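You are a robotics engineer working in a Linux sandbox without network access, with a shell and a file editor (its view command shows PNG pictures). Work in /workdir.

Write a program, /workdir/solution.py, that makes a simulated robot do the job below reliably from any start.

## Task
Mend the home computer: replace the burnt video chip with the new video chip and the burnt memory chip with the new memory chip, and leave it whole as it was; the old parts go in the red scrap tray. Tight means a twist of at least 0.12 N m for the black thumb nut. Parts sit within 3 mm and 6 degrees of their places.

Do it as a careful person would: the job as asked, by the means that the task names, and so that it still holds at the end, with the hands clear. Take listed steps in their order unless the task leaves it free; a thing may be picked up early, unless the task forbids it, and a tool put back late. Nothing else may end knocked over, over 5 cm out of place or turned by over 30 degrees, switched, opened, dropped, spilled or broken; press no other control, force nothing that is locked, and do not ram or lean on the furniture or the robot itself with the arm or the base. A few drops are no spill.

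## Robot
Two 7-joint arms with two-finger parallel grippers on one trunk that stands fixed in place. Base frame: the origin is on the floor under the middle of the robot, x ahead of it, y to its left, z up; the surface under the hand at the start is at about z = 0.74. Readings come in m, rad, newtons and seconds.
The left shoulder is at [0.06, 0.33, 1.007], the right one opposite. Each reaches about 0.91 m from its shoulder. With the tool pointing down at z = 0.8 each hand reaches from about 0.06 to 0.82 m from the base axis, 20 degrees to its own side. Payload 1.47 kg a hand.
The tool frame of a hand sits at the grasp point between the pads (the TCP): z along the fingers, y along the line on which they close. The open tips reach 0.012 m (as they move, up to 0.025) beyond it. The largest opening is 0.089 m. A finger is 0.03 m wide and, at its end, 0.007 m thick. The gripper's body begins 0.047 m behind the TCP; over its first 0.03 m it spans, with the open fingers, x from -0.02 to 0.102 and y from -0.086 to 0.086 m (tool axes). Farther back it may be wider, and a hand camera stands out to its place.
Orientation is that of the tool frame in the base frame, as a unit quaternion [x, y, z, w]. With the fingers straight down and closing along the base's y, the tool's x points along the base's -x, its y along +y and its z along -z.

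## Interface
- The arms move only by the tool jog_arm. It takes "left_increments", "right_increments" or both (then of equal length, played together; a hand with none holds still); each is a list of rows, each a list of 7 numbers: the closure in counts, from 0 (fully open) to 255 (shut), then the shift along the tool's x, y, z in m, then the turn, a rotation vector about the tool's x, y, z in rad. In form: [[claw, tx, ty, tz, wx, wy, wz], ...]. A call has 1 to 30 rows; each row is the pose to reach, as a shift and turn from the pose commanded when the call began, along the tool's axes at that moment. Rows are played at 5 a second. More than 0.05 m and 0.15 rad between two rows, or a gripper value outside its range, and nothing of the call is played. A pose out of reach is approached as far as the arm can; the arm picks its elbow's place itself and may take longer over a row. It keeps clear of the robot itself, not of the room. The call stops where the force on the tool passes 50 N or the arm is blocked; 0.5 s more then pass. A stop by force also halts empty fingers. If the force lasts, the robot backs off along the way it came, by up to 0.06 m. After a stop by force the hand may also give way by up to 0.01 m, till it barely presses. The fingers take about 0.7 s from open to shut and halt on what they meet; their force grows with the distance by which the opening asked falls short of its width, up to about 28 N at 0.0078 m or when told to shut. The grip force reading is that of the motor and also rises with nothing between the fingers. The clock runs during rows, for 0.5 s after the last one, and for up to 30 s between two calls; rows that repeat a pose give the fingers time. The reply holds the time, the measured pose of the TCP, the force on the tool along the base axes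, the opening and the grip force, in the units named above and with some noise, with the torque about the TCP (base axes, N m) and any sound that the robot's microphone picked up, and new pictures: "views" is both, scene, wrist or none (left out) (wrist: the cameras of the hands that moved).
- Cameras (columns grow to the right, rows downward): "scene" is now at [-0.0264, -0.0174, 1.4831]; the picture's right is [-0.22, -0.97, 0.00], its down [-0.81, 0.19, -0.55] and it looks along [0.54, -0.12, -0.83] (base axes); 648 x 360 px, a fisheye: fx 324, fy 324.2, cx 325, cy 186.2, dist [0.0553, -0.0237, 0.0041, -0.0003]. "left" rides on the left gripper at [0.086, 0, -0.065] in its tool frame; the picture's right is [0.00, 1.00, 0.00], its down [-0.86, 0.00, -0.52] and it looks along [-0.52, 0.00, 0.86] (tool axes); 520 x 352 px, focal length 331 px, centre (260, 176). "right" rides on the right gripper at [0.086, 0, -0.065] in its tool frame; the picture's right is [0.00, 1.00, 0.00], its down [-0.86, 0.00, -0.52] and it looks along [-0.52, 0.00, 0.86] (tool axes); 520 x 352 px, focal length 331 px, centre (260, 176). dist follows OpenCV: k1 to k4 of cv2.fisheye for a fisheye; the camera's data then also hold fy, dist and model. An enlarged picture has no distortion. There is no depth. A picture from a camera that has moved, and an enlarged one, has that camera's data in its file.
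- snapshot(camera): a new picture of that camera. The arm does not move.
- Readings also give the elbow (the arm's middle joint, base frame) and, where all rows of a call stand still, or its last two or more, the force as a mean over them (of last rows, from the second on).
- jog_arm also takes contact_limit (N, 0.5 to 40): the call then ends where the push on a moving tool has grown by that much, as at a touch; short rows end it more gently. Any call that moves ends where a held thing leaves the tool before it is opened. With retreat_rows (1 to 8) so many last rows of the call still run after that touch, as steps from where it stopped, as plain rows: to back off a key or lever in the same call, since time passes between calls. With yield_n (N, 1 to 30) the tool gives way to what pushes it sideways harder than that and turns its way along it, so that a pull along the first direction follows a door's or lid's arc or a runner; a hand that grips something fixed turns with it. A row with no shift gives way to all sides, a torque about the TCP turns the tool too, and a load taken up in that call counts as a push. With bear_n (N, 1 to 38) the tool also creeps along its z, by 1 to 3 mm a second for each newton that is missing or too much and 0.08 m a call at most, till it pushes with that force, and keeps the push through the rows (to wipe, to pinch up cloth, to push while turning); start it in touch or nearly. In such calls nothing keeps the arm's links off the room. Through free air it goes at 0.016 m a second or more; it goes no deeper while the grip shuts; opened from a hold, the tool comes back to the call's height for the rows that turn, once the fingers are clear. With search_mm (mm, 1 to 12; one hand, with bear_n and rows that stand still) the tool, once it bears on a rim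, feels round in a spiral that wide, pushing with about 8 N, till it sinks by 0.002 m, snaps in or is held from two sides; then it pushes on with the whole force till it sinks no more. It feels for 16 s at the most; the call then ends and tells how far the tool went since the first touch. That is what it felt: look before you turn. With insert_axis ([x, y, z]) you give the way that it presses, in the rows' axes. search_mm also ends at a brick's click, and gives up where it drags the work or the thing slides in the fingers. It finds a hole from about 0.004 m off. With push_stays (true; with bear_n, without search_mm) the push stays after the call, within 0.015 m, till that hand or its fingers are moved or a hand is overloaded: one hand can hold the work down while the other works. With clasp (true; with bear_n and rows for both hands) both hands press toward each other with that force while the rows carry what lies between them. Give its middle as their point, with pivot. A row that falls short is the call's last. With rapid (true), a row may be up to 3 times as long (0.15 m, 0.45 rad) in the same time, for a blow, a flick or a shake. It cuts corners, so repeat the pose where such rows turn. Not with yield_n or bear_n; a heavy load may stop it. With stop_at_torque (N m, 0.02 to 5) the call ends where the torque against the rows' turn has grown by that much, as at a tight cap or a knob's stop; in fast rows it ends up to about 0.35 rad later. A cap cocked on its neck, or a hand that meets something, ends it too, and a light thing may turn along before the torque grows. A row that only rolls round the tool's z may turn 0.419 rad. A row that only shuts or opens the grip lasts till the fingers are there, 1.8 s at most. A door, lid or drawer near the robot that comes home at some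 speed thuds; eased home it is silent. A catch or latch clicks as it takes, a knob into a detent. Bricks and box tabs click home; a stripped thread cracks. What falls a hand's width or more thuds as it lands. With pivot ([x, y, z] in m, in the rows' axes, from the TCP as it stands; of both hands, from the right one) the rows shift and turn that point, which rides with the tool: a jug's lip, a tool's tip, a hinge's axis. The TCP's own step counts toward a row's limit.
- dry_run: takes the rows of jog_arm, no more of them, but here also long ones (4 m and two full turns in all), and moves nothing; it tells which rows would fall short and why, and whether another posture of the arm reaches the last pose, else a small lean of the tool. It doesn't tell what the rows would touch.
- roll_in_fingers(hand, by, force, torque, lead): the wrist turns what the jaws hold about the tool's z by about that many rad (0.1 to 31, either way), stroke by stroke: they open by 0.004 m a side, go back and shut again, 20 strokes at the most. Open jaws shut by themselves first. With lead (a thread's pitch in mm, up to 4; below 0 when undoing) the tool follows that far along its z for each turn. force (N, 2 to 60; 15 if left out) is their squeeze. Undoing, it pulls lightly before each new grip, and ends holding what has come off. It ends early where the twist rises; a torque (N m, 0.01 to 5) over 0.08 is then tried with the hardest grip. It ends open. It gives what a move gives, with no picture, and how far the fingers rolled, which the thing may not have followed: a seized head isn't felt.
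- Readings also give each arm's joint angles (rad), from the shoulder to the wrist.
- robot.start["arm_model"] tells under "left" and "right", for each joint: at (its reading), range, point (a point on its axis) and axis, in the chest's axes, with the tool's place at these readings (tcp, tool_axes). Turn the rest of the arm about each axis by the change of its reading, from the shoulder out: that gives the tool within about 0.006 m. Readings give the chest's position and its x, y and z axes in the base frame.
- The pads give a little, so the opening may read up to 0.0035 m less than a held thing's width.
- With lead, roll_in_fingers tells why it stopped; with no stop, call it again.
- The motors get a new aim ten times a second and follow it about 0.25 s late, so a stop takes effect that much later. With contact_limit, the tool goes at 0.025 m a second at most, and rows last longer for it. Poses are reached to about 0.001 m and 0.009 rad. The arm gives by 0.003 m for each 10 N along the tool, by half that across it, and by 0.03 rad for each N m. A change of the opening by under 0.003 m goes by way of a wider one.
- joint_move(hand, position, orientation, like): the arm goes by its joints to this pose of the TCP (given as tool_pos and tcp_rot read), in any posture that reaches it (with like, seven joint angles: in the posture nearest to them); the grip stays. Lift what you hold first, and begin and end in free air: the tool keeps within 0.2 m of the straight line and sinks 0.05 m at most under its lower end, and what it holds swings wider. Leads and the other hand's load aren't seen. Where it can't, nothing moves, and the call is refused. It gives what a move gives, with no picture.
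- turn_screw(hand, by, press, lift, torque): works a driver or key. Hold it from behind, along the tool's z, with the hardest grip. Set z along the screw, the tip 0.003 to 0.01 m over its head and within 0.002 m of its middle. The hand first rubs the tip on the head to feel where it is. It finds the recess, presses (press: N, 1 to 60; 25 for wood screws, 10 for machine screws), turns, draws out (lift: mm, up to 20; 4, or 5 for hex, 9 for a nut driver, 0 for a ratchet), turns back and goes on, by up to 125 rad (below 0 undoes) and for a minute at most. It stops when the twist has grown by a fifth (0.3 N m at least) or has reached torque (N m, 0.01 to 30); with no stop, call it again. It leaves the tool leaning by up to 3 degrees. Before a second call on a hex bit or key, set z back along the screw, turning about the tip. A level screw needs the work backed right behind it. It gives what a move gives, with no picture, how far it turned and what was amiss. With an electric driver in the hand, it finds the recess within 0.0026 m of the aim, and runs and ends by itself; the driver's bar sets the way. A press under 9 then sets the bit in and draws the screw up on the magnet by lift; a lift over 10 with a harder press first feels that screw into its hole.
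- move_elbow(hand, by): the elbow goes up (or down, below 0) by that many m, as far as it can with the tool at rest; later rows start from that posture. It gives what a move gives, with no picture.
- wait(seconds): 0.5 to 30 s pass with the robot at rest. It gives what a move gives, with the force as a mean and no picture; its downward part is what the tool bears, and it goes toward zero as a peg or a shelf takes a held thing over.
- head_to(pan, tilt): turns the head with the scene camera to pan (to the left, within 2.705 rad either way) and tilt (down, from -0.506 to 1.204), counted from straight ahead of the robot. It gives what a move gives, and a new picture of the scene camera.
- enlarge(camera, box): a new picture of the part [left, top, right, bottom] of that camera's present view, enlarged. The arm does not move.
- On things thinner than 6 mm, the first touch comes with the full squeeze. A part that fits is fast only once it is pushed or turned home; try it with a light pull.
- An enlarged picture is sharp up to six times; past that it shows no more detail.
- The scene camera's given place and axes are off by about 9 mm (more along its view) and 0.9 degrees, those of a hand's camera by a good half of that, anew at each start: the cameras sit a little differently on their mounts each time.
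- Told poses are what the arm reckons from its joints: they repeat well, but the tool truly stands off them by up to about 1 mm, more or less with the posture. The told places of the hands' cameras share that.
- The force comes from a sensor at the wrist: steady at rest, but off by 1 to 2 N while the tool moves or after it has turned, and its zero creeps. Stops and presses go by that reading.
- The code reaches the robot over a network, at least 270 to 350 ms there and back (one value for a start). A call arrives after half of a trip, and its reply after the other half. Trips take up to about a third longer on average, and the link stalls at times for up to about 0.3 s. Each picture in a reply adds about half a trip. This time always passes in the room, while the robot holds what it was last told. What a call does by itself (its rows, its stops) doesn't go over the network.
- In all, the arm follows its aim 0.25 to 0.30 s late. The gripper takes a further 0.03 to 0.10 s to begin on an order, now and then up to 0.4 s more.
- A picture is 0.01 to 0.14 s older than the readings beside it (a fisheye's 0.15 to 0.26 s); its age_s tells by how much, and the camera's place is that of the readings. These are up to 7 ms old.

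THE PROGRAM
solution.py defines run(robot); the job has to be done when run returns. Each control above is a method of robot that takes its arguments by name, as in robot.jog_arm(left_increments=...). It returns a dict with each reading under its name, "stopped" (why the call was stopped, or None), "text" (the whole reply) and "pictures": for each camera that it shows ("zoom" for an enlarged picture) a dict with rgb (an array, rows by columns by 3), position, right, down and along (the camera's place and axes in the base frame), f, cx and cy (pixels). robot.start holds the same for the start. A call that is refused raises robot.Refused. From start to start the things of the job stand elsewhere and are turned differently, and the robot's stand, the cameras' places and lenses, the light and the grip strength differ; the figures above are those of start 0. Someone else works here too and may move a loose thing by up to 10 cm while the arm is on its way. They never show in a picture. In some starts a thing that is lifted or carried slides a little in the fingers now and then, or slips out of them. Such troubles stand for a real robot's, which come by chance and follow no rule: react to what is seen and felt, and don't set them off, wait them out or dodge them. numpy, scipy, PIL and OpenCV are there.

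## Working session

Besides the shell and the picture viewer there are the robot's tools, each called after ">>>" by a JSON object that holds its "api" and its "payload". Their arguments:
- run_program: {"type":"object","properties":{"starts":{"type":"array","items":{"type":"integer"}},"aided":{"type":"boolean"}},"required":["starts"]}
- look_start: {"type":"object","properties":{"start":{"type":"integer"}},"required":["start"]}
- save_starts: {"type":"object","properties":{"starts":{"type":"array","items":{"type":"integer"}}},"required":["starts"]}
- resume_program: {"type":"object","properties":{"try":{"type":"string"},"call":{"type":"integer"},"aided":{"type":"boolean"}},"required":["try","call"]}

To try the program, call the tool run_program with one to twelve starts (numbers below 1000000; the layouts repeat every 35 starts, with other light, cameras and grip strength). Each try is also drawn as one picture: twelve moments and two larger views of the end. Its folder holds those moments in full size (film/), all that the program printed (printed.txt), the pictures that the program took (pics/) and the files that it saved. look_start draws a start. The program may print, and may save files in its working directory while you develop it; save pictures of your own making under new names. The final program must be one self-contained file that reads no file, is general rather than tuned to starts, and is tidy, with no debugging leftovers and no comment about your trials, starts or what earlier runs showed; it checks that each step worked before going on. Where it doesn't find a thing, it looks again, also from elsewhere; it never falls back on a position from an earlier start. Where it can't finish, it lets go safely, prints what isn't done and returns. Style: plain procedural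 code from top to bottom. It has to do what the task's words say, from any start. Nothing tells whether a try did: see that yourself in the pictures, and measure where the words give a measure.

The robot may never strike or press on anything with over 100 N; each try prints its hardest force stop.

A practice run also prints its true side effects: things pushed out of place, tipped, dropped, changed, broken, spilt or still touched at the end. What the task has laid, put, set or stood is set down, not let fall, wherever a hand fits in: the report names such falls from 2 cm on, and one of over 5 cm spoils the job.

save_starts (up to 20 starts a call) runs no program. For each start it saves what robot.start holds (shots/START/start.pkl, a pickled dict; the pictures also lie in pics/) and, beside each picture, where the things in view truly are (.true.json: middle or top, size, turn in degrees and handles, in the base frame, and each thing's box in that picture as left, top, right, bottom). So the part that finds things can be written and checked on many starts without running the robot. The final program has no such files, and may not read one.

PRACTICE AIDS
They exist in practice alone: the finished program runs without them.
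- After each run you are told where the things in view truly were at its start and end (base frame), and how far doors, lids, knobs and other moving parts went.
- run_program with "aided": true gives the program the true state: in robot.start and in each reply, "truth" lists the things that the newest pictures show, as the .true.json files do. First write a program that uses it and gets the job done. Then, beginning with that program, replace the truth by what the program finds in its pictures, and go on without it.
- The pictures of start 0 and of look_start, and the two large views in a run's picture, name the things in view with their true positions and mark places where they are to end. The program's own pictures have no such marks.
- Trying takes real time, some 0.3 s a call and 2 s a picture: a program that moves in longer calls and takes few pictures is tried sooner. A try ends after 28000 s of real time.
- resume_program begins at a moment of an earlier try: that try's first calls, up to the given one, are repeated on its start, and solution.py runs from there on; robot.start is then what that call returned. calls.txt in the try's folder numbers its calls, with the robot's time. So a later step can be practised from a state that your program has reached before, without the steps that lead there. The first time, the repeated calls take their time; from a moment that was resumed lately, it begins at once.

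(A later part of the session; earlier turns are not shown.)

```bash
cd /workdir && cat src/d_finding.py
```

```text
# ---------------------------------------------------------------- finding things

ALL_ROUND = np.arange(-180, 180, 15) * DEG
SIDES_TO_LOOK_FROM = itertools.cycle(np.array([0, 60, 15, 75, 30]) * DEG)
SURVEYS = []  # the head's view of the bench at the start, and once the shield is off


def hidden_by(view, names):
    """The pixels that those of the named things take up whose place is sure."""
    return paint([project(view, placed(THINGS[name]["pose"], corners_of(THINGS[name]["shapes"])))
                  for name in names if THINGS[name]["sure"]], view["clear"].shape) > 0


def look(robot, hand, name=None, pose=None, margin=0.0):
    """A picture from a hand at rest; with a name, enlarged round that thing at pose.

    The nuts are all alike, so in the picture of one the others are left out.
    """
    check = note(robot.wait(seconds=0.5))
    if HELD:
        check_hold(robot, check, tool_of(hand))
    if name is None:
        return view_from(robot.snapshot(camera=hand)["pictures"][hand], hand)
    whole = FIRST_VIEW[hand]
    pose = whole["tool"] @ between(tool_of(hand), pose)
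    pixels = project(whole, placed(pose, THINGS[name]["bounds"]))
    size = np.array(whole["clear"].shape[::-1])
    share = min(((np.ptp(pixels, axis=0) + 2 * margin * pixels_per_metre(whole, pose)) / size).max(), 1)
    corner = np.clip((pixels.min(axis=0) + pixels.max(axis=0) - share * size) / 2, 0, (1 - share) * size)
    window = [int(value) for value in (*corner, *(corner + share * size))]
    view = view_from(robot.enlarge(camera=hand, box=window)["pictures"]["zoom"], hand)
    if name in STUDS:
        view["clear"] &= ~hidden_by(view, [other for other in STUDS if other != name])
    return view


def survey(robot):
    """With the arms out of the way, the head's view of the bench, then of its two halves."""
    for hand in SIDE:
        rest(robot, hand)
    note(robot.head_to(pan=0.0, tilt=0.9))
    note(robot.wait(seconds=0.5))
    return [view_from(robot.enlarge(camera="scene", box=window)["pictures"]["zoom"], "scene")
            for window in ([165, 26, 485, 346], [150, 90, 350, 290], [300, 90, 500, 290])]


def stances(name, pose):
    """The pose, then the other ways in which the thing may lie at that place."""
    shapes = THINGS[name]["shapes"]
    corners, poses = corners_of(shapes), [pose]
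    for tilt in THINGS[name]["tilts"]:
        other = frame(middle_of(shapes, pose), np.array(tilt) * DEG) @ frame(-middle_of(shapes, frame()))
        if abs(other[2, :3] - pose[2, :3]).max() > 0.1:
            sag = placed(pose, corners)[:, 2].min() - placed(other, corners)[:, 2].min()
            poses.append(moved(other, UP * sag))
    return poses


def seen_at(view, pixel, z):
    """The point at height z that the view shows at this pixel."""
    eye = eye_of(view)
    ray = eye[:3, :3] @ np.append((pixel - view["centre"]) / view["f"], 1)
    return eye[:3, 3] + ray * (z - eye[2, 3]) / ray[2]


def aimed_at(view):
    """The place on the bench that the view is centred on."""
    return frame(seen_at(view, np.array(view["clear"].shape[::-1]) / 2, BENCH_Z))


def explained(view, name, pose):
    """Whether what the view shows at pose is known to be a different part."""
    others = [middle_of(thing["shapes"], thing["pose"]) for other, thing in THINGS.items()
              if other not in (name, "shield") and "seat" in thing and thing["sure"]]
    others += [placed(THINGS["computer"]["pose"], np.array([x, y, 18]) * MM) for x, y, _, _ in OTHER_CHIPS]
    gaps = project(view, np.array(others)) - project(view, middle_of(THINGS[name]["shapes"], pose))
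    return np.linalg.norm(gaps, axis=1).min() < 0.011 * pixels_per_metre(view, pose)


def worth_a_look(poses):
    """Those of the poses that lie in the open round the computer, and not where an earlier one does."""
    kept = []
    for pose in poses:
        if (apart(pose, THINGS["computer"]["pose"]) < WORK_RADIUS
                and clearance(BENCH["heights"], frame(pose[:3, 3]), [UP * 0.01]) > 0
                and all(apart(pose, other) > 0.025 for other in kept)):
            kept.append(pose)
    return kept


def candidates(views, name, tumbled):
    """Poses at which the views show something like the thing, best first."""
    shapes, found = THINGS[name]["shapes"], []
    for view in views:
        middle = aimed_at(view)
        reach = min(0.6 * view["clear"].shape[1] / pixels_per_metre(view, middle), 0.42)
        spots = [entry for stance in (stances(name, middle) if tumbled else [middle])
                 for entry in spot(view, shapes, stance, reach, np.pi, 6)]
        if tumbled and name.endswith("chip"):
            spots += [(0.5 + score, pose)
                      for score, pose in spot_pins(view, shapes, middle[:3, 3] + UP * 0.012, 0.7 * reach)]
        found += [(score, pose) for score, pose in spots if score > 0.4 and not explained(view, name, pose)]
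    return worth_a_look(pose for _, pose in sorted(found, key=first, reverse=True))


def changes(view, name):
    """Places at which the head sees something new that is no other part, nearest the thing first."""
    before = SURVEYS[0 if THINGS["shield"]["seated"] else -1]
    changed = np.linalg.norm(tones(view["rgb"]) - tones(before["rgb"]), axis=2) > 0.15
    known = hidden_by(view, [other for other in THINGS if "seat" in THINGS[other] and other not in (name, "shield")])
    changed = np.uint8(changed) & ~cv2.dilate(np.uint8(known), np.ones((7, 7)))
    _, _, stats, centres = cv2.connectedComponentsWithStats(cv2.erode(changed, np.ones((2, 2))))
    poses = []
    for centre in centres[1:][stats[1:, cv2.CC_STAT_AREA] > 12]:
        ray = (seen_at(view, centre, BENCH_Z + height) for height in np.arange(57, 0, -4) * MM)
        place = next(place for place in ray if place[2] < ground_at(place, name) + 8 * MM)
        poses.append(frame(place - UP * 5 * MM))
    last = THINGS["computer" if THINGS[name]["pose"] is None else name]["pose"]
    return worth_a_look(sorted(poses, key=lambda pose: apart(pose, last)))


def map_bench(view):
    """Map the wide even patches round the computer: there is nothing lying on those.

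    Well beside or behind the computer, any wide patch that isn't one of them is taken to stand high.
    """
    offsets = BENCH["places"] - THINGS["computer"]["pose"][:3, 3]
    ground, valid = from_above(view, frame(MAP_MIDDLE), MAP_REACH, MAP_CELL)
    ground = cv2.GaussianBlur(ground, (0, 0), 1.0)
    step = np.sqrt((np.array(np.gradient(ground, axis=(0, 1))) ** 2).sum(axis=(0, 3)))
    even = cv2.erode(np.uint8((step < 0.025) & valid), np.ones((5, 5)))
    _, patches, stats, _ = cv2.connectedComponentsWithStats(even, connectivity=4)
    near = set(patches[np.linalg.norm(offsets, axis=2) < CLUTTER_ASIDE]) - {0}
    wide = [patch for patch in near if stats[patch, cv2.CC_STAT_AREA] * MAP_CELL ** 2 > 0.03]
    BENCH["bare"] = np.uint8(np.isin(patches, wide))
    clutter = cv2.morphologyEx(valid & ~BENCH["bare"], cv2.MORPH_OPEN, np.ones((17, 17)))
    BENCH["heights"] = np.float32(BENCH_Z + clutter * np.maximum(
        CLUTTER_HEIGHT * (abs(offsets[..., 1]) > CLUTTER_ASIDE), SHEET_SLOPE * (offsets[..., 0] - SHEET_BEHIND)))


def hover(robot, hand, name, pose, yaw, back=0.0):
    """Bring the hand's camera over a thing, as near as the things round it allow."""
    place = pose[:3, 3] + UP * (THINGS[name]["top"] + 0.055)
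    place[0] = min(place[0], FARTHEST_LOOKOUT) - back
    goal = in_reach(hand, pointing(place, yaw))
    opening = None if HELD else FULL_OPENING
    room = clearance(height_map(12 * MM), goal, hand_points(opening or 0.0))
    travel(robot, hand, moved(goal, UP * max(0.02 - room, 0)), opening)


def best_stance(views, name, pose):
    """The pose, or a way of lying round the same middle that fits the views better."""
    shapes = THINGS[name]["shapes"]
    score = np.mean([quality(view, shapes, pose) for view in views])
    middle = frame(middle_of(shapes, pose), UP * yaw_of(pose))
    for tilt, turn in itertools.product(THINGS[name]["tilts"], ALL_ROUND[::2]):
        if score < BEYOND_DOUBT:
            trial = middle @ frame(turn=UP * turn) @ frame(turn=np.array(tilt) * DEG)
            trial = refine(views, shapes, trial @ frame(-middle_of(shapes, frame())), FREE)
            rival = np.mean([quality(view, shapes, trial) for view in views])
            score, pose = max((score, pose), (rival, trial), key=first)
    return score, pose


def seams(view, pose):
    """How plainly the heat sink's flank shows the two dark seams near its foot."""
    side = np.sign(between(pose, eye_of(view))[1, 3])
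    plane = pose @ frame(np.array([0, 11 * side, 5.2]) * MM, (np.pi / 2, 0, 0))
    flank, _ = from_above(view, plane, 10 * MM, 0.2 * MM)
    dips = cv2.morphologyEx(flank[..., 0].mean(axis=1), cv2.MORPH_BLACKHAT, np.ones(7))
    return min(dips[40:49].max(), dips[52:61].max())


def right_way_round(views, name, pose):
    """The true one among the poses in which the shield or the heat sink looks much the same.

    The shield has no hole in one corner, and a tumbled heat sink shows its seams. Where nothing
    tells the ends apart, the thing is taken to have turned the shorter way.
    """
    shapes = THINGS[name]["shapes"]
    middle = middle_of(shapes, frame())

    def turned(turn):
        return refine(views, shapes, pose @ frame(middle, turn) @ frame(-middle), FREE)

    def evidence(trial):
        holes = [likeness(view, shield_corner_shapes(), trial) for view in views] if name == "shield" else 0
        return np.mean(holes) + 0.08 * trial[:3, 0] @ THINGS[name]["pose"][:3, 0]

    if name == "heat sink" and tilt_of(pose) > 50 * DEG:
        pose = max([pose] + [turned((quarters * np.pi / 2, 0, 0)) for quarters in (1, 2, 3)],
                   key=lambda trial: max(sum(seams(view, trial) for view in views), 0.02))
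    return max(pose, turned(UP * np.pi), key=evidence)


def examine(robot, name, guess, sure=False):
    """Measure a thing near guess with a hand's camera; None if it isn't there.

    One view will do for a thing that is still where it surely was; else two are combined.
    """
    hand, shapes, enough = hand_for(guess), THINGS[name]["shapes"], THINGS[name]["enough"]
    views, poses, turn = [], [], 0.0 if sure else next(SIDES_TO_LOOK_FROM)
    for back in (0.0, 0.03):
        hover(robot, hand, name, guess, usual_yaw(hand) + SIDE[hand] * turn, back)
        view = look(robot, hand, name, guess, 0.03)
        if views:
            pose = sight(view, shapes, [guess], 0.02, 15 * DEG)
        else:
            pose = sight(view, shapes, stances(name, guess), 0.03, np.pi)
        score = quality(view, shapes, pose)
        if sure and not views:
            still = refine([view], shapes, guess, FLAT)
            if quality(view, shapes, still) > max(enough, score - 0.05):
                return still
        if score < enough - 0.2:
            return None
        views.append(view)
        poses.append(pose)
        guess, turn = pose, turn + 60 * DEG
    score, pose = best_stance(views, name, combine(views, shapes, poses, guess, FREE))
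    alike = [sum(likeness(view, kind, pose) for view in views) for kind in (shapes, *THINGS[name]["rivals"])]
    if score < enough or np.argmax(alike) > 0 or (name.endswith("chip") and tilt_of(pose) > 65 * DEG):
        return None
    if name in ("shield", "heat sink"):
        pose = right_way_round(views, name, pose)
    pose = levelled(pose, 6 * DEG if THINGS[name]["tilts"] else np.pi)
    gap = clearance(height_map(0, name), pose, corners_of(shapes))
    if abs(gap) < 3 * MM and tilt_of(pose) < DEG and not THINGS[name].get("seated"):
        pose = refine(views, shapes, moved(pose, -UP * gap), FLAT)
    return pose


def examine_pins(robot, name, guess):
    """Measure an overturned chip near guess from three sides; None if it isn't there."""
    hand, shapes, views = hand_for(guess), THINGS[name]["shapes"], []
    for turn in np.array([0, 65, 130]) * DEG:
        hover(robot, hand, name, guess, usual_yaw(hand) + SIDE[hand] * turn)
        views.append(look(robot, hand, name, guess, 0.04))
    spots = sorted(spot_pins(views[0], shapes, middle_of(shapes, guess), 0.03), key=first, reverse=True)
    spots = [pose for _, pose in spots if not explained(views[0], name, pose)]
    score, pose = max((combine_pins(views, shapes, pose) for pose in spots[:3]), key=first, default=(0, None))
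    if score < 0.25:
        return None
    flat = overturned(shapes, middle_of(shapes, pose), yaw_of(pose))[3]
    gap = clearance(height_map(0, name), flat, lattice(THINGS[name]["bounds"] * [1, 0.5, 1], 4 * MM))
    return moved(flat, -UP * gap) if abs(gap) < 2.5 * MM and angle_between(flat, pose) < 16 * DEG else pose


def places_to_look(robot, name):
    """Places at which to look for a thing: where it was, then from ever wider searches."""
    last, computer = THINGS[name]["pose"], THINGS["computer"]["pose"]
    stations = [] if last is None else [last]
    yield from stations
    if not HELD:
        views = survey(robot)
        yield from changes(views[0], name)[:10] + candidates(views[1:], name, False)[:2]
        stations += [computer @ frame((x, y, 0)) for x, y in (
            (0, 0.12), (0, -0.05), (-0.17, 0.14), (-0.17, -0.12), (0.15, 0.12), (0.15, -0.1))]
    for station in stations:
        hand, height = hand_for(station), 0.08 if HELD else 0.15
        goal = pointing(at_height(station, BENCH_Z + height)[:3, 3], usual_yaw(hand))
        travel(robot, hand, goal, None if HELD else FULL_OPENING)
        yield from candidates([look(robot, hand)], name, True)[:2]


def locate(robot, name):
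    """Measure where a thing is now, searching for it if it isn't where it was."""
    thing = THINGS[name]
    for count, guess in enumerate(places_to_look(robot, name)):
        pose = examine(robot, name, guess, thing["sure"] and not count)
        if pose is None and name.endswith("chip"):
            pose = examine_pins(robot, name, guess)
        if pose is not None:
            thing.update(pose=pose, sure=True)
            return pose
    thing["sure"] = False
    raise Setback(f"the {name} is nowhere to be seen")


def feel_height(robot, hand, computer):
    """Touch the shield's top to learn at what height this hand truly is."""
    above = placed(computer, np.array([-48 * SIDE[hand], 0, SHIELD_TOP + 30]) * MM)
    travel(robot, hand, pointing(above + UP * tip_reach(0), usual_yaw(hand)), 0.0)
    for _ in range(3):
        touched = feel_down(robot, hand, 0.04, 4)
        tips = placed(tool_of(hand), np.vstack(finger_blocks(0)))[:, 2].min()
        error = BENCH_Z + SHIELD_TOP * MM - tips
        if touched and abs(error) < 8 * MM:
            BIAS[hand][2] += error
            AIM[hand] = moved(AIM[hand], UP * error)
            return
    raise Setback(f"the {hand} hand did not feel the shield")


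def calibrate(robot, hand):
    """Find how the hand's camera sits on its mount from views of the shut computer.

    Gives the computer's pose as this hand reckons it.
    """
    shapes, computer = shut_computer_shapes(), THINGS["computer"]["pose"]
    views, poses = [], []
    for x, y, height, turn in ((0, 0, 130, 0), (-35, -35, 100, -30), (30, 35, 100, 0), (-20, 30, 120, 75),
                               (-20, -10, 110, 150), (-30, 10, 140, 120), (0, -20, 140, 40), (-10, 20, 150, -15)):
        place = computer[:3, 3] + np.array([x, y * SIDE[hand], height]) * MM
        travel(robot, hand, pointing(place, usual_yaw(hand) + SIDE[hand] * turn * DEG), FULL_OPENING)
        view = look(robot, hand)
        by_slots = sight(view, shifted(shield_shapes(), 0, 0, 12), [computer], 0.05, 15 * DEG)
        pose = sight(view, shapes, [by_slots, computer], 0.05, 15 * DEG)
        if support(view, shapes, pose) < 0.75:
            continue
        if not views:
            computer = THINGS["computer"]["pose"] = at_height(levelled(pose), BENCH_Z)
            before = BIAS[hand].copy()
            feel_height(robot, hand, computer)
            view["told"] = moved(view["told"], BIAS[hand] - before)
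        views.append(view)
        poses.append(pose)
        if len(views) >= 5:
            agreed = combine(views, shapes, poses, computer, FLAT, hand)
            if sum(support(view, shapes, agreed) > 0.7 for view in views) >= 5:
                return agreed
            LENS[hand] = np.zeros(7)
    raise Setback(f"the {hand} hand does not see the computer well")


def place_computer(pose):
    """Enter the computer at this pose, with its parts in their seats."""
    THINGS["computer"].update(pose=pose, sure=True)
    for name, thing in THINGS.items():
        if "seat" in thing and not name.startswith("new"):
            thing.update(pose=seat_of(name), sure=True, seated=True)


def get_bearings(robot):
    """Find the computer, bring all cameras into agreement on it, and spot the loose things."""
    views, shapes = survey(robot), shut_computer_shapes()
    score, seen = spot(views[0], shapes, aimed_at(views[0]), 0.4, np.pi, 1)[0]
    if score < 0.3:
        raise Setback("the computer is nowhere to be seen")
    place_computer(seen)
    main = hand_for(seen)
    other = next(hand for hand in SIDE if hand != main)
    reckoned = calibrate(robot, other)
    place_computer(reckoned)
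    place_computer(calibrate(robot, main))
    computer = THINGS["computer"]["pose"]
    BIAS[other] += (computer - reckoned)[:3, 3]
    AIM[other] = moved(AIM[other], (computer - reckoned)[:3, 3])
    BIAS["scene"] += (computer - seen)[:3, 3]
    for view in views:
        view["told"] = moved(view["told"], (computer - seen)[:3, 3])
    map_bench(views[0])
    SURVEYS.append(views[0])
    for name, thing in THINGS.items():
        if thing["pose"] is None:
            thing["pose"] = next(iter(candidates(views[1:], name, False)), None)
```

```bash
cd /workdir && cat src/c_vision.py; cat dev_tail.py x_slip.py; ls runs | tail -30
```

```text
# ---------------------------------------------------------------- seeing

LENS = {}        # per camera: its shift, its turn and its focal error
FIRST_VIEW = {}  # per hand: the picture of the start
LENS_DOUBT = (0.005, 0.005, 0.005, 0.01, 0.01, 0.01, 0.01)
# How far a pose may be off: along and about the thing's own axes.
FREE = (0.01, 0.01, 0.01, 0.3, 0.3, 0.1)
FLAT = (0.01, 0.01, 1e-5, 1e-5, 1e-5, 0.1)
GRIPPED = (0.0005, 0.0003, 0.003, 0.003, 0.03, 0.003)
SLID_DOWN = (1e-5, 0.0003, 0.003, 0.003, 0.003, 0.003)
TONE_MIX = np.array([[0.33, 0.34, 0.33], [0.9, -0.9, 0.0], [0.35, 0.35, -0.7]], np.float32).T
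RIM_WEIGHT = 0.1
BEYOND_DOUBT = 0.83  # the quality of a fit that ends a search


def view_from(picture, camera):
    """A picture made ready for measuring; a hand's picture knows where its fingers are."""
    told = np.eye(4)
    told[:3] = np.column_stack([picture[key] for key in ("right", "down", "along", "position")])
    view = {"camera": camera, "told": moved(told, BIAS[camera]), "f": picture["f"],
            "centre": np.array([picture["cx"], picture["cy"]]) - 0.5,
            "rgb": cv2.GaussianBlur(picture["rgb"].astype(np.float32), (0, 0), 0.7),
            "clear": np.ones(picture["rgb"].shape[:2], np.uint8)}
    if camera in SIDE:
        view["tool"] = tool_of(camera)
        view["told"][:3, 3] = placed(view["tool"], CAMERA_MOUNT)
        for block in finger_blocks(READING[camera + "_opening"]):
            hull = cv2.convexHull(project(view, placed(view["tool"], block)).astype(np.int32))
            cv2.fillConvexPoly(view["clear"], hull, 0)
    return view


def eye_of(view, lens=None):
    """The camera's pose, corrected by lens: its shift, its turn and its focal error."""
    lens = LENS[view["camera"]] if lens is None else lens
    return view["told"] @ frame(lens[:3], lens[3:6])


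def project(view, points, lens=None):
    lens = LENS[view["camera"]] if lens is None else lens
    eye = eye_of(view, lens)
    local = (points - eye[:3, 3]) @ eye[:3, :3]
    depth = np.maximum(local[..., 2:], 0.005)
    return view["centre"] + view["f"] * (1 + lens[6]) * local[..., :2] / depth


def sample(image, pixels, smooth=True):
    """The image's values at an array (rows by columns by 2) of pixels; 0 outside it."""
    return cv2.remap(image, pixels.astype(np.float32), None,
                     cv2.INTER_LINEAR if smooth else cv2.INTER_NEAREST)


def pixels_per_metre(view, pose):
    return view["f"] / np.linalg.norm(pose[:3, 3] - view["told"][:3, 3])


def far_to_near(view, shapes, pose):
    """The shapes in the order in which they cover one another.

    Seen from the side or from below, a thing is known by the outline of its solid bodies.
    """
    eye = between(pose, eye_of(view))[:3, 3] - UP * shapes[-1][0][:, 2].max()
    if eye[2] < 0.3 * np.linalg.norm(eye):
        shapes = [(points, colour, tint or ANY_TINT if np.ptp(points[:, 2]) else tint)
                  for points, colour, tint in shapes if colour]
    return shapes if eye[2] > 0 else shapes[::-1]


def paint(outlines, size):
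    """An image holding, per pixel, the number (from 1) of the topmost outline."""
    image = np.zeros(size, np.uint8)
    for number, corners in enumerate(outlines, 1):
        hull = cv2.convexHull(np.round(np.clip(corners, -9000, 9000) * 16).astype(np.int32))
        cv2.fillConvexPoly(image, hull, number, shift=4)
    return image


def tones(rgb):
    """Brightness and two colour differences, on a scale on which light and shade only add."""
    return np.log(np.asarray(rgb, np.float32) + 25) @ TONE_MIX


def map_points(reach, cell):
    """The points of a square map, counted from its middle."""
    steps = np.arange(-round(reach / cell), round(reach / cell) + 1) * cell
    return np.dstack([*np.meshgrid(steps, steps), np.zeros((len(steps),) * 2)])


def from_above(view, plane, reach, cell):
    """The picture redrawn as a map of the x-y plane of a frame, and where it is valid."""
    pixels = project(view, placed(plane, map_points(reach, cell)))
    blur = max(0.4 * cell * pixels_per_metre(view, plane), 0.3)
    ground = sample(cv2.GaussianBlur(view["rgb"], (0, 0), blur), pixels)
    inner = cv2.erode(view["clear"], np.ones((3, 3)), borderValue=0)
    valid = sample(inner, pixels, smooth=False) > 0
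    ground[~valid] = np.median(ground[valid], axis=0) if valid.any() else BACKGROUND
    return tones(ground), valid


def cast(view, points, plane):
    """Where the points appear on the map of that plane."""
    inward = np.linalg.inv(plane)
    eye = placed(inward, eye_of(view)[:3, 3])
    rays = placed(inward, points) - eye
    return eye[:2] - rays[:, :2] * eye[2] / rays[:, 2:]


def template(view, shapes, pose, middle, cell):
    """How the thing would look on the map round middle, and how much each tone there counts.

    Of the rim round the thing only the brightness counts, for it may lie on any colour.
    """
    shapes = far_to_near(view, shapes, pose)
    outlines = [cast(view, placed(pose, points), frame(middle)) / cell for points, _, _ in shapes]
    half = np.minimum(np.abs(np.vstack(outlines)).max(axis=0).astype(int) + 3, 150)
    size = 2 * half + 1
    numbers = paint([3 * (corners + half) + 1 for corners in outlines], 3 * size[::-1])
    colours = np.array([(*(colour or BACKGROUND), colour is not None)
                        for colour in [None] + [shape[1] for shape in shapes]], np.float32)
    image = cv2.resize(colours[numbers], tuple(size), interpolation=cv2.INTER_AREA)
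    cover = image[..., 3] ** 2
    rim = RIM_WEIGHT * cv2.dilate(cover, np.ones((5, 5)))
    return tones(cv2.GaussianBlur(image[..., :3], (0, 0), 0.6)), np.dstack([np.maximum(cover, rim), cover, cover])


def correlation(ground, image, weights):
    """How well a weighted template agrees with every place of a map, from -1 to 1."""
    area = weights[..., 0].sum()
    image[..., 0] -= (weights * image)[..., 0].sum() / area
    overlap = sum(cv2.filter2D(ground[..., c], -1, (weights * image)[..., c]) for c in range(3))
    energy = (cv2.filter2D(ground[..., 0] ** 2, -1, weights[..., 0])
              - cv2.filter2D(ground[..., 0], -1, weights[..., 0]) ** 2 / area
              + cv2.filter2D((ground[..., 1:] ** 2).sum(axis=2), -1, weights[..., 1]))
    return 2 * overlap / (energy + (weights * image ** 2).sum())


def match(view, shapes, pose, reach, turns, fineness=1, count=1):
    """The best level shifts (within reach) and turns of pose, as (score, pose), best first."""
    span, middle = span_of(shapes), middle_of(shapes, pose)
    cell = min(span / 24, 2 * MM) / fineness
    ground, _ = from_above(view, frame(middle), reach + 0.7 * span, cell)
    poses = [swung(pose, middle, turn) for turn in turns]
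    scores = np.array([correlation(ground, *template(view, shapes, p, middle, cell)) for p in poses])
    shifts = map_points(reach + 0.7 * span, cell)
    best = np.where(abs(shifts).max(axis=2) <= reach, scores.max(axis=0), -1)
    found = []
    while len(found) < count and best.max() > -1:
        row, column = np.unravel_index(best.argmax(), best.shape)
        shift = shifts[row, column]
        found.append((best[row, column], moved(poses[scores[:, row, column].argmax()], shift)))
        best[np.linalg.norm(shifts - shift, axis=2) < 0.4 * span] = -1
    return found


def spot(view, shapes, pose, reach, sweep, count):
    """Match coarsely, then finely round each of the best places; sweep is the widest turn."""
    turns = np.arange(-sweep, min(sweep + DEG, np.pi - DEG), (15 if span_of(shapes) < 0.17 else 5) * DEG)
    fine = np.unique(np.arange(-3, 4) * min(sweep, 2.5 * DEG))
    return [match(view, shapes, rough, 4 * MM, fine, 2)[0]
            for _, rough in match(view, shapes, pose, reach, turns, 1, count)]


def trace(view, shapes, pose, reach):
    """Look for the thing's visible edges within reach of where pose puts them.

    Gives points of the thing, their outward directions in the picture, the pixels at
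    which an edge was found and how strong it was.
    """
    shapes = far_to_near(view, shapes, pose)
    outlines = [project(view, placed(pose, points)) for points, _, _ in shapes]
    numbers = paint(outlines, view["clear"].shape)
    rows = [np.zeros((1, 9))]
    for number, ((points, _, tint), corners) in enumerate(zip(shapes, outlines), 1):
        ring = cv2.convexHull(corners.astype(np.float32), returnPoints=False)[:, 0]
        if tint is None or len(ring) < 3:
            continue
        ring = np.append(ring, ring[0])
        sides = np.diff(corners[ring], axis=0)
        lengths = np.linalg.norm(sides, axis=1) + 1e-9
        ends = np.append(0, np.cumsum(lengths))
        along = np.arange(1.0, ends[-1], max(2.5, ends[-1] / 150))
        side = np.searchsorted(ends, along) - 1
        spots = np.column_stack([np.interp(along, ends, points[ring, c]) for c in range(3)])
        outward = sides[side, ::-1] * [1, -1] / lengths[side, None]
        rows.append(np.column_stack([spots, outward, np.tile([*tint, number], (len(along), 1))]))
    rows = np.vstack(rows)
    pixels = project(view, placed(pose, rows[:, :3]))
    around = pixels[:, None] + rows[:, None, 3:5] * np.array([-2, 0, 2])[:, None]
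    seen = ((sample(numbers, around, smooth=False).max(axis=1) <= rows[:, 8]) & (rows[:, 8] > 0)
            & sample(cv2.erode(view["clear"], np.ones((5, 5)), borderValue=0), around, False).all(axis=1))
    steps = np.arange(-1, 1.01, 0.05) * max(reach * pixels_per_metre(view, pose), 2.5)
    line = pixels[:, None] + rows[:, None, 3:5] * steps[:, None]
    line = np.clip(line, 1, np.array(numbers.shape[::-1]) - 2)
    nudge = 0.75 * rows[:, None, 3:5]
    drop = sample(view["rgb"], line - nudge) - sample(view["rgb"], line + nudge)
    drop = np.where(rows[:, 5:8].any(axis=1)[:, None], np.maximum((drop * rows[:, None, 5:8]).sum(axis=2), 0),
                    np.linalg.norm(drop @ TONE_MIX, axis=2))
    peak = (drop * (1 - 0.5 * (steps / steps[-1]) ** 2)).argmax(axis=1)
    strength = drop[np.arange(len(drop)), peak]
    near = np.maximum(drop - 0.5 * strength[:, None], 0) * (abs(steps - steps[peak, None]) < 2.5)
    offset = (near @ steps) / (near.sum(axis=1) + 1e-9)
    edges = pixels + rows[:, 3:5] * offset[:, None]
    return {"view": view, "points": rows[seen, :3], "outward": rows[seen, 3:5],
            "edges": edges[seen], "strength": strength[seen]}


def misfit(marks, pose, lens=None):
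    """How many pixels each traced edge lies off the thing at pose."""
    pixels = project(marks["view"], placed(pose, marks["points"]), lens)
    return ((pixels - marks["edges"]) * marks["outward"]).sum(axis=1)


def solve(traces, pose, prior, doubt, camera=None, slack=1.0):
    """The pose that fits the traced edges, given how far it may be from the prior.

    doubt holds that for the shifts along and turns about the thing's own axes. With a
    camera, its lens correction is fitted as well. slack is the pixel scale of outliers.
    """
    change = between(prior, pose)
    values, scale = np.append(change[:3, 3], turn_of(change)), np.array(doubt)
    if camera:
        values, scale = np.append(values, LENS[camera]), np.append(scale, LENS_DOUBT)

    def errors(v):
        trial = prior @ frame(v[:3], v[3:6])
        return np.concatenate([misfit(marks, trial, v[6:] if camera else None) for marks in traces])

    trust = np.concatenate([np.clip((marks["strength"] - 2) / 10, 0, 1)
                            * min(1, 100 / (len(marks["strength"]) + 1)) for marks in traces])
    for _ in range(4):
        now = errors(values)
        slope = np.column_stack([errors(values + 1e-4 * step) - now for step in np.diag(scale)]) * 1e4
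        weighted = slope.T * trust / (1 + (now / slack) ** 2)
        step = np.linalg.solve(weighted @ slope + np.eye(len(scale)), weighted @ now + values / scale)
        values = values - step * scale
    if camera:
        LENS[camera] = values[6:]
    return prior @ frame(values[:3], values[3:6])


def refine(views, shapes, prior, doubt, camera=None, reaches=(3, 2, 1.5, 1, 0.7)):
    """Draw a nearly right pose onto the edges in the views."""
    pose = prior
    for reach in reaches:
        traces = [trace(view, shapes, pose, reach * MM) for view in views]
        slack = max(0.6, 0.3 * reach * MM * pixels_per_metre(views[0], pose))
        pose = solve(traces, pose, prior, doubt, camera, slack)
    return pose


def support(view, shapes, pose):
    """The share of the thing's edges that the picture bears out."""
    marks = trace(view, shapes, pose, 1.2 * MM)
    close = abs(misfit(marks, pose)) < max(1.0, 0.4 * MM * pixels_per_metre(view, pose))
    return (close & (marks["strength"] > 5)).sum() / max(len(close), 15)


def likeness(view, shapes, pose):
    """How well the thing's colours at pose agree with the picture, from -1 to 1.

    Brightness is taken relative to its neighbourhood, so that glare and shadows matter little.
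    """
    middle = middle_of(shapes, pose)
    cell = max(span_of(shapes) / 150, 0.7 * MM)
    drawn, weights = template(view, shapes, pose, middle, cell)
    half = np.array(drawn.shape[:2]) // 2
    window = tuple(slice(half.max() - side, half.max() + side + 1) for side in half)
    shown, valid = (layer[window] for layer in from_above(view, frame(middle), half.max() * cell, cell))
    weights = weights * valid[..., None]
    for image in (drawn, shown):
        level = cv2.blur(weights[..., 0] * image[..., 0], (31, 31))
        image[..., 0] -= level / (cv2.blur(weights[..., 0], (31, 31)) + 1e-6)
    power = (weights * drawn ** 2).sum() * (weights * shown ** 2).sum()
    return (weights * drawn * shown).sum() / np.sqrt(power + 1e-6)


def quality(view, shapes, pose):
    """How surely the picture shows the thing at pose, from 0 to 1; glare may spoil its colours."""
    return np.cbrt(support(view, shapes, pose) ** 2 * max(likeness(view, shapes, pose), 0.4))


def sight(view, shapes, guesses, reach, sweep):
    """The thing's pose in one view, within reach of a guess and turned by sweep at the most.

    The guesses are tried for as long as nothing fits well. Slots and fins repeat and
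    two ends may look alike, so those near misses of the best fit are tried too.
    """
    def judged(pose):
        pose = refine([view], shapes, pose, FREE)
        return quality(view, shapes, pose), pose

    score, best = judged(guesses[0])
    for guess in guesses:
        for _, pose in spot(view, shapes, guess, reach, sweep, 2) if score < BEYOND_DOUBT else ():
            score, best = max((score, best), judged(pose), key=first)
    misses = [frame(np.array(shift) * MM) for shift in ((-7, 0, 0), (7, 0, 0), (0, -5, 0), (0, 5, 0))]
    misses.append(frame(turn=UP * np.pi))
    while True:
        rival, pose = max((judged(best @ miss) for miss in misses[:4 + (sweep > 30 * DEG)]), key=first)
        if rival < score + 0.02:
            return best
        score, best = rival, pose


def combine(views, shapes, poses, prior, doubt, camera=None):
    """One pose that fits several views, each of which has shown the thing at its own pose."""
    traces = [trace(view, shapes, pose, 1.5 * MM) for view, pose in zip(views, poses)]
    pose = solve(traces, prior, prior, doubt, camera, slack=20)
    return refine(views, shapes, pose, doubt, camera, (2, 1.5, 1, 0.7, 0.7))


# ---------------------------------------------------------------- seeing a chip that hides its label
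# An overturned chip is known by the even beat of its two rows of pins and by the black
# body between them.

PIN_CELL = 2.54 * MM / 5


def pin_maps(view, plane, reach):
    """Maps of the evidence for pins in a row along the plane's x, and for a black body."""
    ground, valid = from_above(view, plane, reach, PIN_CELL)
    light, hue = ground[..., 0], ground[..., 1:]
    ripple = light - cv2.blur(light, (5, 1))
    phase = np.arange(len(ground), dtype=np.float32) * 2 * np.pi / 5
    power, *waves = (cv2.blur(ripple * other, (20, 1)) for other in (ripple, np.cos(phase), np.sin(phase)))
    beat = 2 * (waves[0] ** 2 + waves[1] ** 2) / (power + 0.02 ** 2)
    black = valid * np.exp(-25 * (hue ** 2).sum(axis=2) - 16 * np.maximum(light - 4.4, 0) ** 2)
    return beat - 0.3, 0.4 * (black - beat - 0.65)


def match_pins(views, shapes, poses, reach):
    """(score, pose): the best of these poses, which share their long axis, shifted within reach."""
    half = corners_of(shapes)[:, 0].max() / MM
    plane = (frame(middle_of(shapes, poses[0]), UP * yaw_of(poses[0]))
             @ frame(turn=(0, -np.arcsin(poses[0][2, 0]), 0)))
    size = (np.array([half + 8, 13]) * MM / PIN_CELL).astype(int)
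    shifts = map_points(reach + size[0] * PIN_CELL, PIN_CELL)
    scores = np.array([np.where(abs(shifts).max(axis=2) > reach, -np.inf, 0)] * len(poses))
    for view in views:
        layers = pin_maps(view, plane, reach + size[0] * PIN_CELL)
        for score, pose in zip(scores, poses):
            near = np.sign(between(pose, eye_of(view))[1, 3])
            solids = [box(0.6 - half, half - 0.6, 7 * side, 7.9 * side, 0, 6.5) for side in (-near, near)]
            solids.insert(1, box(-half, half, -7, 7, 4, 9))
            outlines = [cast(view, placed(pose, solid), plane) / PIN_CELL + size for solid in solids]
            numbers = paint([3 * corners + 1 for corners in outlines], 6 * size[::-1] + 3)
            for layer, mask in zip(layers, (numbers % 2, numbers == 2)):
                score += cv2.filter2D(layer, -1, cv2.blur(np.float32(mask), (3, 3))[1::3, 1::3])
    best, row, column = np.unravel_index(scores.argmax(), scores.shape)
    return scores.max() / (40 * half * len(views)), moved(poses[best], plane[:3, :3] @ shifts[row, column])


def overturned(shapes, middle, yaw):
    return [frame(middle, UP * yaw) @ frame(turn=(roll, 0, 0)) @ frame(-middle_of(shapes, frame()))
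            for roll in np.arange(90, 271, 30) * DEG]


def spot_pins(view, shapes, middle, reach):
    """For each direction, the (score, pose) of the best overturned chip within reach of middle."""
    return [match_pins([view], shapes, overturned(shapes, middle, yaw), reach)
            for yaw in np.arange(0, 180, 6) * DEG]


def combine_pins(views, shapes, pose):
    """(score, pose): the fit to all views of an overturned chip that the first one shows at pose."""
    middle = middle_of(shapes, pose)
    ray = middle - eye_of(views[0])[:3, 3]
    ray /= np.linalg.norm(ray)
    best = max((match_pins(views, shapes, overturned(shapes, middle + ray * depth, yaw_of(pose)), 4 * MM)
                for depth in np.arange(-30, 31, 2) * MM), key=first)
    ways = [(ray * MM, 0 * ray), (0 * ray, 1.5 * DEG * ray), (0 * ray, 8 * DEG * pose[:3, 0]),
            (0 * ray, 3 * DEG * np.cross(ray, pose[:3, 0]))]
    for step, (shift, turn) in itertools.product((2, -2) * 3 + (1, -1) * 3 + (0.5, -0.5) * 2, ways):
        middle = middle_of(shapes, best[1])
        trial = frame(middle + step * shift, step * turn) @ frame(-middle) @ best[1]
        best = max(best, match_pins(views, shapes, [trial], 2 * MM), key=first)
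    return best




# ================= development only =================
import pickle, builtins, time, traceback, functools
np.set_printoptions(precision=1, suppress=True, linewidth=200)
DEV = {"n": 0, "depth": 0, "truth": {}, "t0": time.time()}
def LOG(*a):
    with open('log.txt', 'a') as f: builtins.print(f"{READING.get('t',0):6.1f}" + ' ' * (1+DEV['depth']), *a, file=f, sep=' ')
def print(*a):
    key = str(a[:2] if a[0] == 'Setback:' else a[0])
    if key not in DEV: builtins.print(round(READING.get('t',0)), *a)
    DEV[key] = 1; LOG('PRINT', *a)
def SH(x):
    if isinstance(x, np.ndarray) and x.shape == (4, 4):
        t = tilt_of(x) / DEG
        return '(%.1f %.1f %.1f y%.1f t%.1f)' % (*(x[:3, 3] * 1000), yaw_of(x) / DEG, t if t<110 else t-180)
    if isinstance(x, (float, np.floating)): return '%.4f' % x
    if isinstance(x, dict): return 'view%s' % x.get('n') if 'told' in x else '{..}'
    if isinstance(x, (list, tuple)): return '[' + ' '.join(SH(y) for y in x[:4]) + ']' if len(x) and not isinstance(x[0], tuple) else '[..]'
    if isinstance(x, (str, int, bool, np.bool_)) or x is None: return str(x)
    return ''
def TRUE(name):
    key = {'shield': 'tin shield', 'computer': 'tin shield'}.get(name, 'thumb nut' if 'nut' in name else name)
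    return ' '.join('T[%s y%s t%s z%s]' % (np.round(np.array(t['centre']) * 1000).astype(int), t.get('yaw'), t.get('tilt'), t.get('foot_top_z')) for t in READING.get('truth') or [] if key in t['name'] and 'centre' in t and 'goal' not in t['name'])
def spy(fn, after=None, before=False):
    f = globals()[fn]
    @functools.wraps(f)
    def g(*a, **k):
        args = ' '.join(SH(x) for x in a).strip()
        if before: LOG('>', fn, args); DEV['depth'] += 1
        t = time.process_time()
        try: r = f(*a, **k)
        finally: DEV['depth'] -= before
        t = time.process_time() - t
        LOG(fn, args, '->', SH(r), after(r, *a, **k) if after else '', 'cpu%.1f' % t if t > 1.5 and not before else '')
        return r
    globals()[fn] = g
_view_from = view_from
def view_from(picture, camera):
    v = _view_from(picture, camera); v['n'] = DEV['n']; DEV['n'] += 1
    pickle.dump(dict(pic=picture, view={k: x for k, x in v.items() if k != 'rgb'}, lens={k: x.copy() for k, x in LENS.items()}, truth=DEV.get('last'), t=READING.get('t'), held=dict(HELD), bias={k: x.copy() for k, x in BIAS.items()},
                     things={k: (t['pose'], t['sure'], t.get('seated')) for k, t in THINGS.items()}), open('v%03d.pkl' % v['n'], 'wb'))
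    return v
class Proxy:
    def __init__(s, robot): s.r = robot; s.start = robot.start; s.Refused = robot.Refused; s.calls = 0
    def __getattr__(s, name):
        def call(**k):
            r = getattr(s.r, name)(**k); s.calls += 1; DEV['calls'] = s.calls
            if r.get('pictures') and r.get('truth') is not None: DEV['last'] = READING['truth'] = r['truth']
            skip = ('left_', 'right_', 'chest', 'head p', 't:', 'left joints', 'right joints')
            extra = ' | '.join(l for l in r['text'].split('\n') if not l.startswith(skip)).replace('the force on the tool changed by as much as was asked', 'TOUCH').replace("; the commanded pose now lies on the row's line, as far along as the tool got", '')
            if name == 'joint_move': LOG('joint_move', k['hand'], READING[k['hand'] + '_joint angles'], r[k['hand'] + '_joint angles'])
            if name == 'jog_arm':
                h = 'left' if 'left_increments' in k else 'right'
                with open('moves.txt', 'a') as f: builtins.print(s.calls, r['t'], h[0], len(k[h + '_increments']), k[h + '_increments'][-1][0], {a: b for a, b in k.items() if 'incr' not in a} or '', SH(frame(r[h + '_tool_pos'] + BIAS[h], Rotation.from_quat(r[h + '_tcp_rot']).as_rotvec())), 'F', r[h + '_force'], 'Mz', r[h + '_moment'][2], 'op', r[h + '_opening'], r[h + '_gripper_force'], 'j', ' '.join('%.1f'%x for x in r[h + '_joint angles']), extra[:200], file=f)
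            if any(w in extra for w in ('reach', 'left the', 'blocked', 'thud', 'crack', 'passed')) and name not in ('enlarge','snapshot'): LOG('!!', s.calls, extra[:250])
            return r
        return call
spy('sight', lambda r, v, s, *a, **k: 'sup %.2f like %.2f' % (support(v, s, r), likeness(v, s, r)))
spy('combine', lambda r, vs, s, *a, **k: ' '.join('%.2f/%.2f' % (support(v, s, r), likeness(v, s, r)) for v in vs))
spy('examine', lambda r, robot, name, *a, **k: TRUE(name))
spy('calibrate', lambda r, robot, h: '%s bias %s %s' % (LENS[h] * 1000, BIAS[h] * 1000, TRUE('computer')), True)
spy('get_bearings', lambda r, robot: ' '.join(n + SH(THINGS[n]['pose']) for n in THINGS if not THINGS[n]['sure']) + str({k: b * 1000 for k, b in BIAS.items()}), True)
spy('inspect_grip', lambda r, robot: SH(HELD['grip']) + SH(tool_of(HELD['hand']) @ HELD['grip']) + TRUE(HELD['name']))
spy('examine_pins', lambda r, robot, name, *a, **k: TRUE(name))
spy('combine_pins')
for _f in ('changes', 'candidates', 'plan_proper_grip', 'plan_any_grip', 'plan_tray_place', 'plan_free_place', 'insert', 'unscrew', 'screw_on', 'press_home'): spy(_f)
spy('tighten', lambda r, robot, h: READING[h + '_moment'][2])
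spy('set_down')
spy('take', lambda r, *a: SH(HELD['grip']) + ' op %s' % READING[HELD['hand'] + '_opening'])
def _saved(fn):
    f = globals()[fn]
    @functools.wraps(f)
    def g(robot, name, *a):
        LOG('>>>', fn, name, 'call', DEV.get('calls'), 'real', round(time.time() - DEV['t0']))
        pickle.dump({k: globals()[k] for k in ('THINGS', 'SHOULDER', 'AIM', 'OPENING', 'BIAS', 'HELD', 'BENCH', 'LENS', 'SURVEYS')}, open('s%04d.pkl' % DEV['calls'], 'wb'))
        return f(robot, name, *a)
    globals()[fn] = g
for _f in ('take_off', 'scrap', 'fit'): _saved(_f)
_run = run
def run(robot):
    try: _run(Proxy(robot))
    except Exception: print(traceback.format_exc()[-900:])
    LOG('END real', round(time.time() - DEV['t0']), 'pictures', DEV['n'])

_getattr = Proxy.__getattr__
SLIP = {"rng": None, "count": {}}
P_SLIP = {'nut': 0.02, 'shield': 0.1, 'sink': 0.3, 'clock': 0.25, 'burnt': 0.02, 'new': 0.35}
def _slipping(s, name):
    call = _getattr(s, name)
    if name != 'jog_arm': return call
    def g(**k):
        if SLIP['rng'] is None: SLIP['rng'] = np.random.default_rng(int(abs(s.start['pictures']['scene']['position'][0]) * 1e7))
        rng = SLIP['rng']
        key = HELD and HELD['hand'] + '_increments'
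        if HELD and list(k) == [key] and SLIP['count'].get(HELD['name'], 0) < 1 + ('chip' not in HELD['name']):
            rows = [list(r) for r in k[key]]
            p = next(v for w, v in P_SLIP.items() if w in HELD['name'])
            if np.linalg.norm(rows[-1][1:4]) > 0.015 and rng.uniform() < p * (1.5 if len(rows) > 3 else 0.7):
                SLIP['count'][HELD['name']] = SLIP['count'].get(HELD['name'], 0) + 1
                i = int(rng.integers(len(rows)))
                rows = (rows + [list(rows[-1]) for _ in range(3)])[:i + 3]
                for r in rows[i:]: r[0] = round(255 * (1 - (READING[HELD['hand'] + '_opening'] + 0.005) / FULL_OPENING))
                LOG('INDUCED', HELD['name'], i, len(k[key]))
                call(**{key: rows})
                r = dict(call(**{key: [[255, 0, 0, 0, 0, 0, 0]]})); r['stopped'] = 'left the tool'; r['text'] += '\nleft the tool'
                return r
        return call(**k)
    return g
Proxy.__getattr__ = _slipping
032_start71
032_start72
032_start73
032_start75
032_start76
032_start78
032_start81
032_start86
032_start89
032_start99
033_start102
033_start19
033_start20
033_start36
033_start54
033_start55
033_start67
033_start71
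034_start102
034_start37
034_start43
034_start48
034_start70
034_start71
034_start73
034_start75
034_start78
034_start81
034_start89
034_start99
```

```bash
cd /workdir && cat runs/034_start81/printed.txt; grep -n "INDUCED\|PRINT\|plan_any\|>>>" runs/034_start81/log.txt | tail -30 | cut -c1-200; cat dv.py | head -80
```

```text
286 Setback: the far right nut slipped out of the fingers
462 Setback: the heat sink slipped out of the fingers
738 Setback: the new video chip slipped out of the fingers
772 Setback: no grip reaches the new video chip
1115 Not done: fit the new video chip
94: 530.4  plan_any_grip heat sink [..] -> [left (714.2 288.8 765.2 y-11.5 t-0.2) 0.0380]  
98: 563.3  >>> scrap burnt video chip call 242 real 580
114: 636.2  >>> fit new video chip call 283 real 632
126: 671.7  plan_any_grip new video chip [..] -> [left (805.9 183.1 771.4 y-24.6 t-12.3) 0.0510]  
136: 731.0  INDUCED new video chip 5 11
137: 738.3  PRINT Setback: the new video chip slipped out of the fingers
138: 738.3  >>> fit new video chip call 346 real 696
148: 772.1  PRINT Setback: no grip reaches the new video chip
149: 772.1  >>> fit new video chip call 368 real 800
159: 829.0  PRINT Setback: no grip reaches the new video chip
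160: 829.0  >>> fit new video chip call 387 real 888
170: 880.2  PRINT Setback: no grip reaches the new video chip
171: 880.2  >>> fit new video chip call 403 real 970
181: 933.1  PRINT Setback: no grip reaches the new video chip
182: 933.1  >>> fit new video chip call 422 real 1045
192: 985.1  PRINT Setback: no grip reaches the new video chip
193: 985.1  >>> fit new video chip call 439 real 1125
203:1036.4  PRINT Setback: no grip reaches the new video chip
204:1036.4  >>> fit new video chip call 455 real 1181
214:1088.7  PRINT Setback: no grip reaches the new video chip
215:1114.8  PRINT Not done: fit the new video chip
216:1114.8  PRINT Not done: fit the heat sink
217:1114.8  PRINT Not done: take off the clock board
218:1114.8  PRINT Not done: scrap the burnt memory chip
219:1114.8  PRINT Not done: fit the new memory chip
220:1114.8  PRINT Not done: fit the clock board
221:1114.8  PRINT Not done: fit the shield
222:1114.8  PRINT Not done: fit the far left nut
223:1114.8  PRINT Not done: fit the far right nut
224:1114.8  PRINT Not done: fit the near nut
import pickle,glob,sys,os,time
for f in sorted(glob.glob('src/*.py')): exec(compile(open(f).read(),f,'exec'))
np.set_printoptions(precision=2,suppress=True,linewidth=170)
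list_things(); BENCH['places']=map_points(MAP_REACH, MAP_CELL)+MAP_MIDDLE; BENCH['heights']=np.float32(map_points(MAP_REACH, MAP_CELL)[..., 2] + BENCH_Z)
def load(run,n):
    d=pickle.load(open(f'runs/{run}/v{n:03}.pkl','rb')); v=dict(d['view']); v['d']=d
    v['rgb']=cv2.GaussianBlur(d['pic']['rgb'].astype(np.float32),(0,0),0.7)
    LENS.update(d['lens']); BIAS.update(d['bias']); HELD.clear(); HELD.update(d['held'])
    for k,(p,s,se) in d['things'].items():
        if k in THINGS: THINGS[k].update(pose=p,sure=s,seated=se)
    return v
def draw(v,items=(),k=1):
    im=cv2.resize((255*(v['d']['pic']['rgb'][:,:,::-1]/255.)**0.75).astype('u1'),None,fx=k,fy=k,interpolation=cv2.INTER_CUBIC)
    for shapes,pose in items:
        if isinstance(shapes,str): shapes=THINGS[shapes]['shapes']
        m=trace(v,shapes,pose,1e-3)
        for p in project(v,placed(pose,m['points'])): cv2.circle(im,tuple(int(x) for x in np.round((p+.5)*k-.5)),1 if k>1 else 0,(0,0,255),-1)
    return im
def P(x,y,z,yaw=-90): return frame(np.array((x,y,z))*MM,(0,0,yaw*DEG))
def sh(T): return np.append(T[:3,3]*1000,[yaw_of(T)/DEG,tilt_of(T)/DEG])
def grid(ims,cols,f='tmp/a.png',size=None):
    size=size or ims[0].shape[1::-1]
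    ims=[cv2.resize(i,size,interpolation=cv2.INTER_AREA) for i in ims]; ims+=[0*ims[0]]*(-len(ims)%cols)
    cv2.imwrite(f,np.vstack([np.hstack(ims[i:i+cols]) for i in range(0,len(ims),cols)]))
def state(run,call=None):
    fs=sorted(glob.glob(f'runs/{run}/s*.pkl')); f=fs[-1] if call is None else f'runs/{run}/s{call:04}.pkl'
    d=pickle.load(open(f,'rb')); list_things()
    for k,t in d.pop('THINGS').items(): THINGS[k].update({a:t[a] for a in ('pose','sure','seated') if a in t})
    if 'PLAIN' in d: BENCH['bare']=d.pop('PLAIN')['bench']
    SURVEYS[:]=d.pop('SURVEYS',[])
    for k,x in d.items(): globals()[k].clear(); globals()[k].update(x)
    BENCH['places']=map_points(MAP_REACH, MAP_CELL)+MAP_MIDDLE
def replay(run,n,name,guess=None,pins=False):
    """examine() on the saved views n, n+1 with the state of that moment"""
    t=pickle.load(open(f'runs/{run}/v{n:03}.pkl','rb'))['t']
    calls=[int(l.split()[-3]) for l in open(f'runs/{run}/log.txt') if '>>>' in l and float(l.split()[0])<=t]
    state(run,calls[-1]); map_bench(SURVEYS[0])
    vs=[load(run,n+k) for k in range(3 if pins else 2)]; load(run,n); it=iter(vs); g=globals()
    g['hover']=lambda *a,**k:None; g['look']=lambda *a,**k:next(it); g['hand_for']=lambda p:vs[0]['camera']
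    r=(examine_pins if pins else examine)(None,name,THINGS[name]['pose'] if guess is None else guess)
    if r is not None: THINGS[name].update(pose=r,sure=True)
    return r,vs
def draw2(v,shapes,pose,k=1):
    im=draw(v,(),k); m=trace(v,shapes,pose,1.2e-3)
    ok=(abs(misfit(m,pose))<max(1.0,0.4*MM*pixels_per_metre(v,pose)))&(m['strength']>5)
    for p,o,s in zip(project(v,placed(pose,m['points'])),ok,m['strength']): cv2.circle(im,tuple(int(x) for x in np.round((p+.5)*k-.5)),1,(0,255,0) if o else (0,0,255) if s>5 else (0,255,255),-1)
    return im
```

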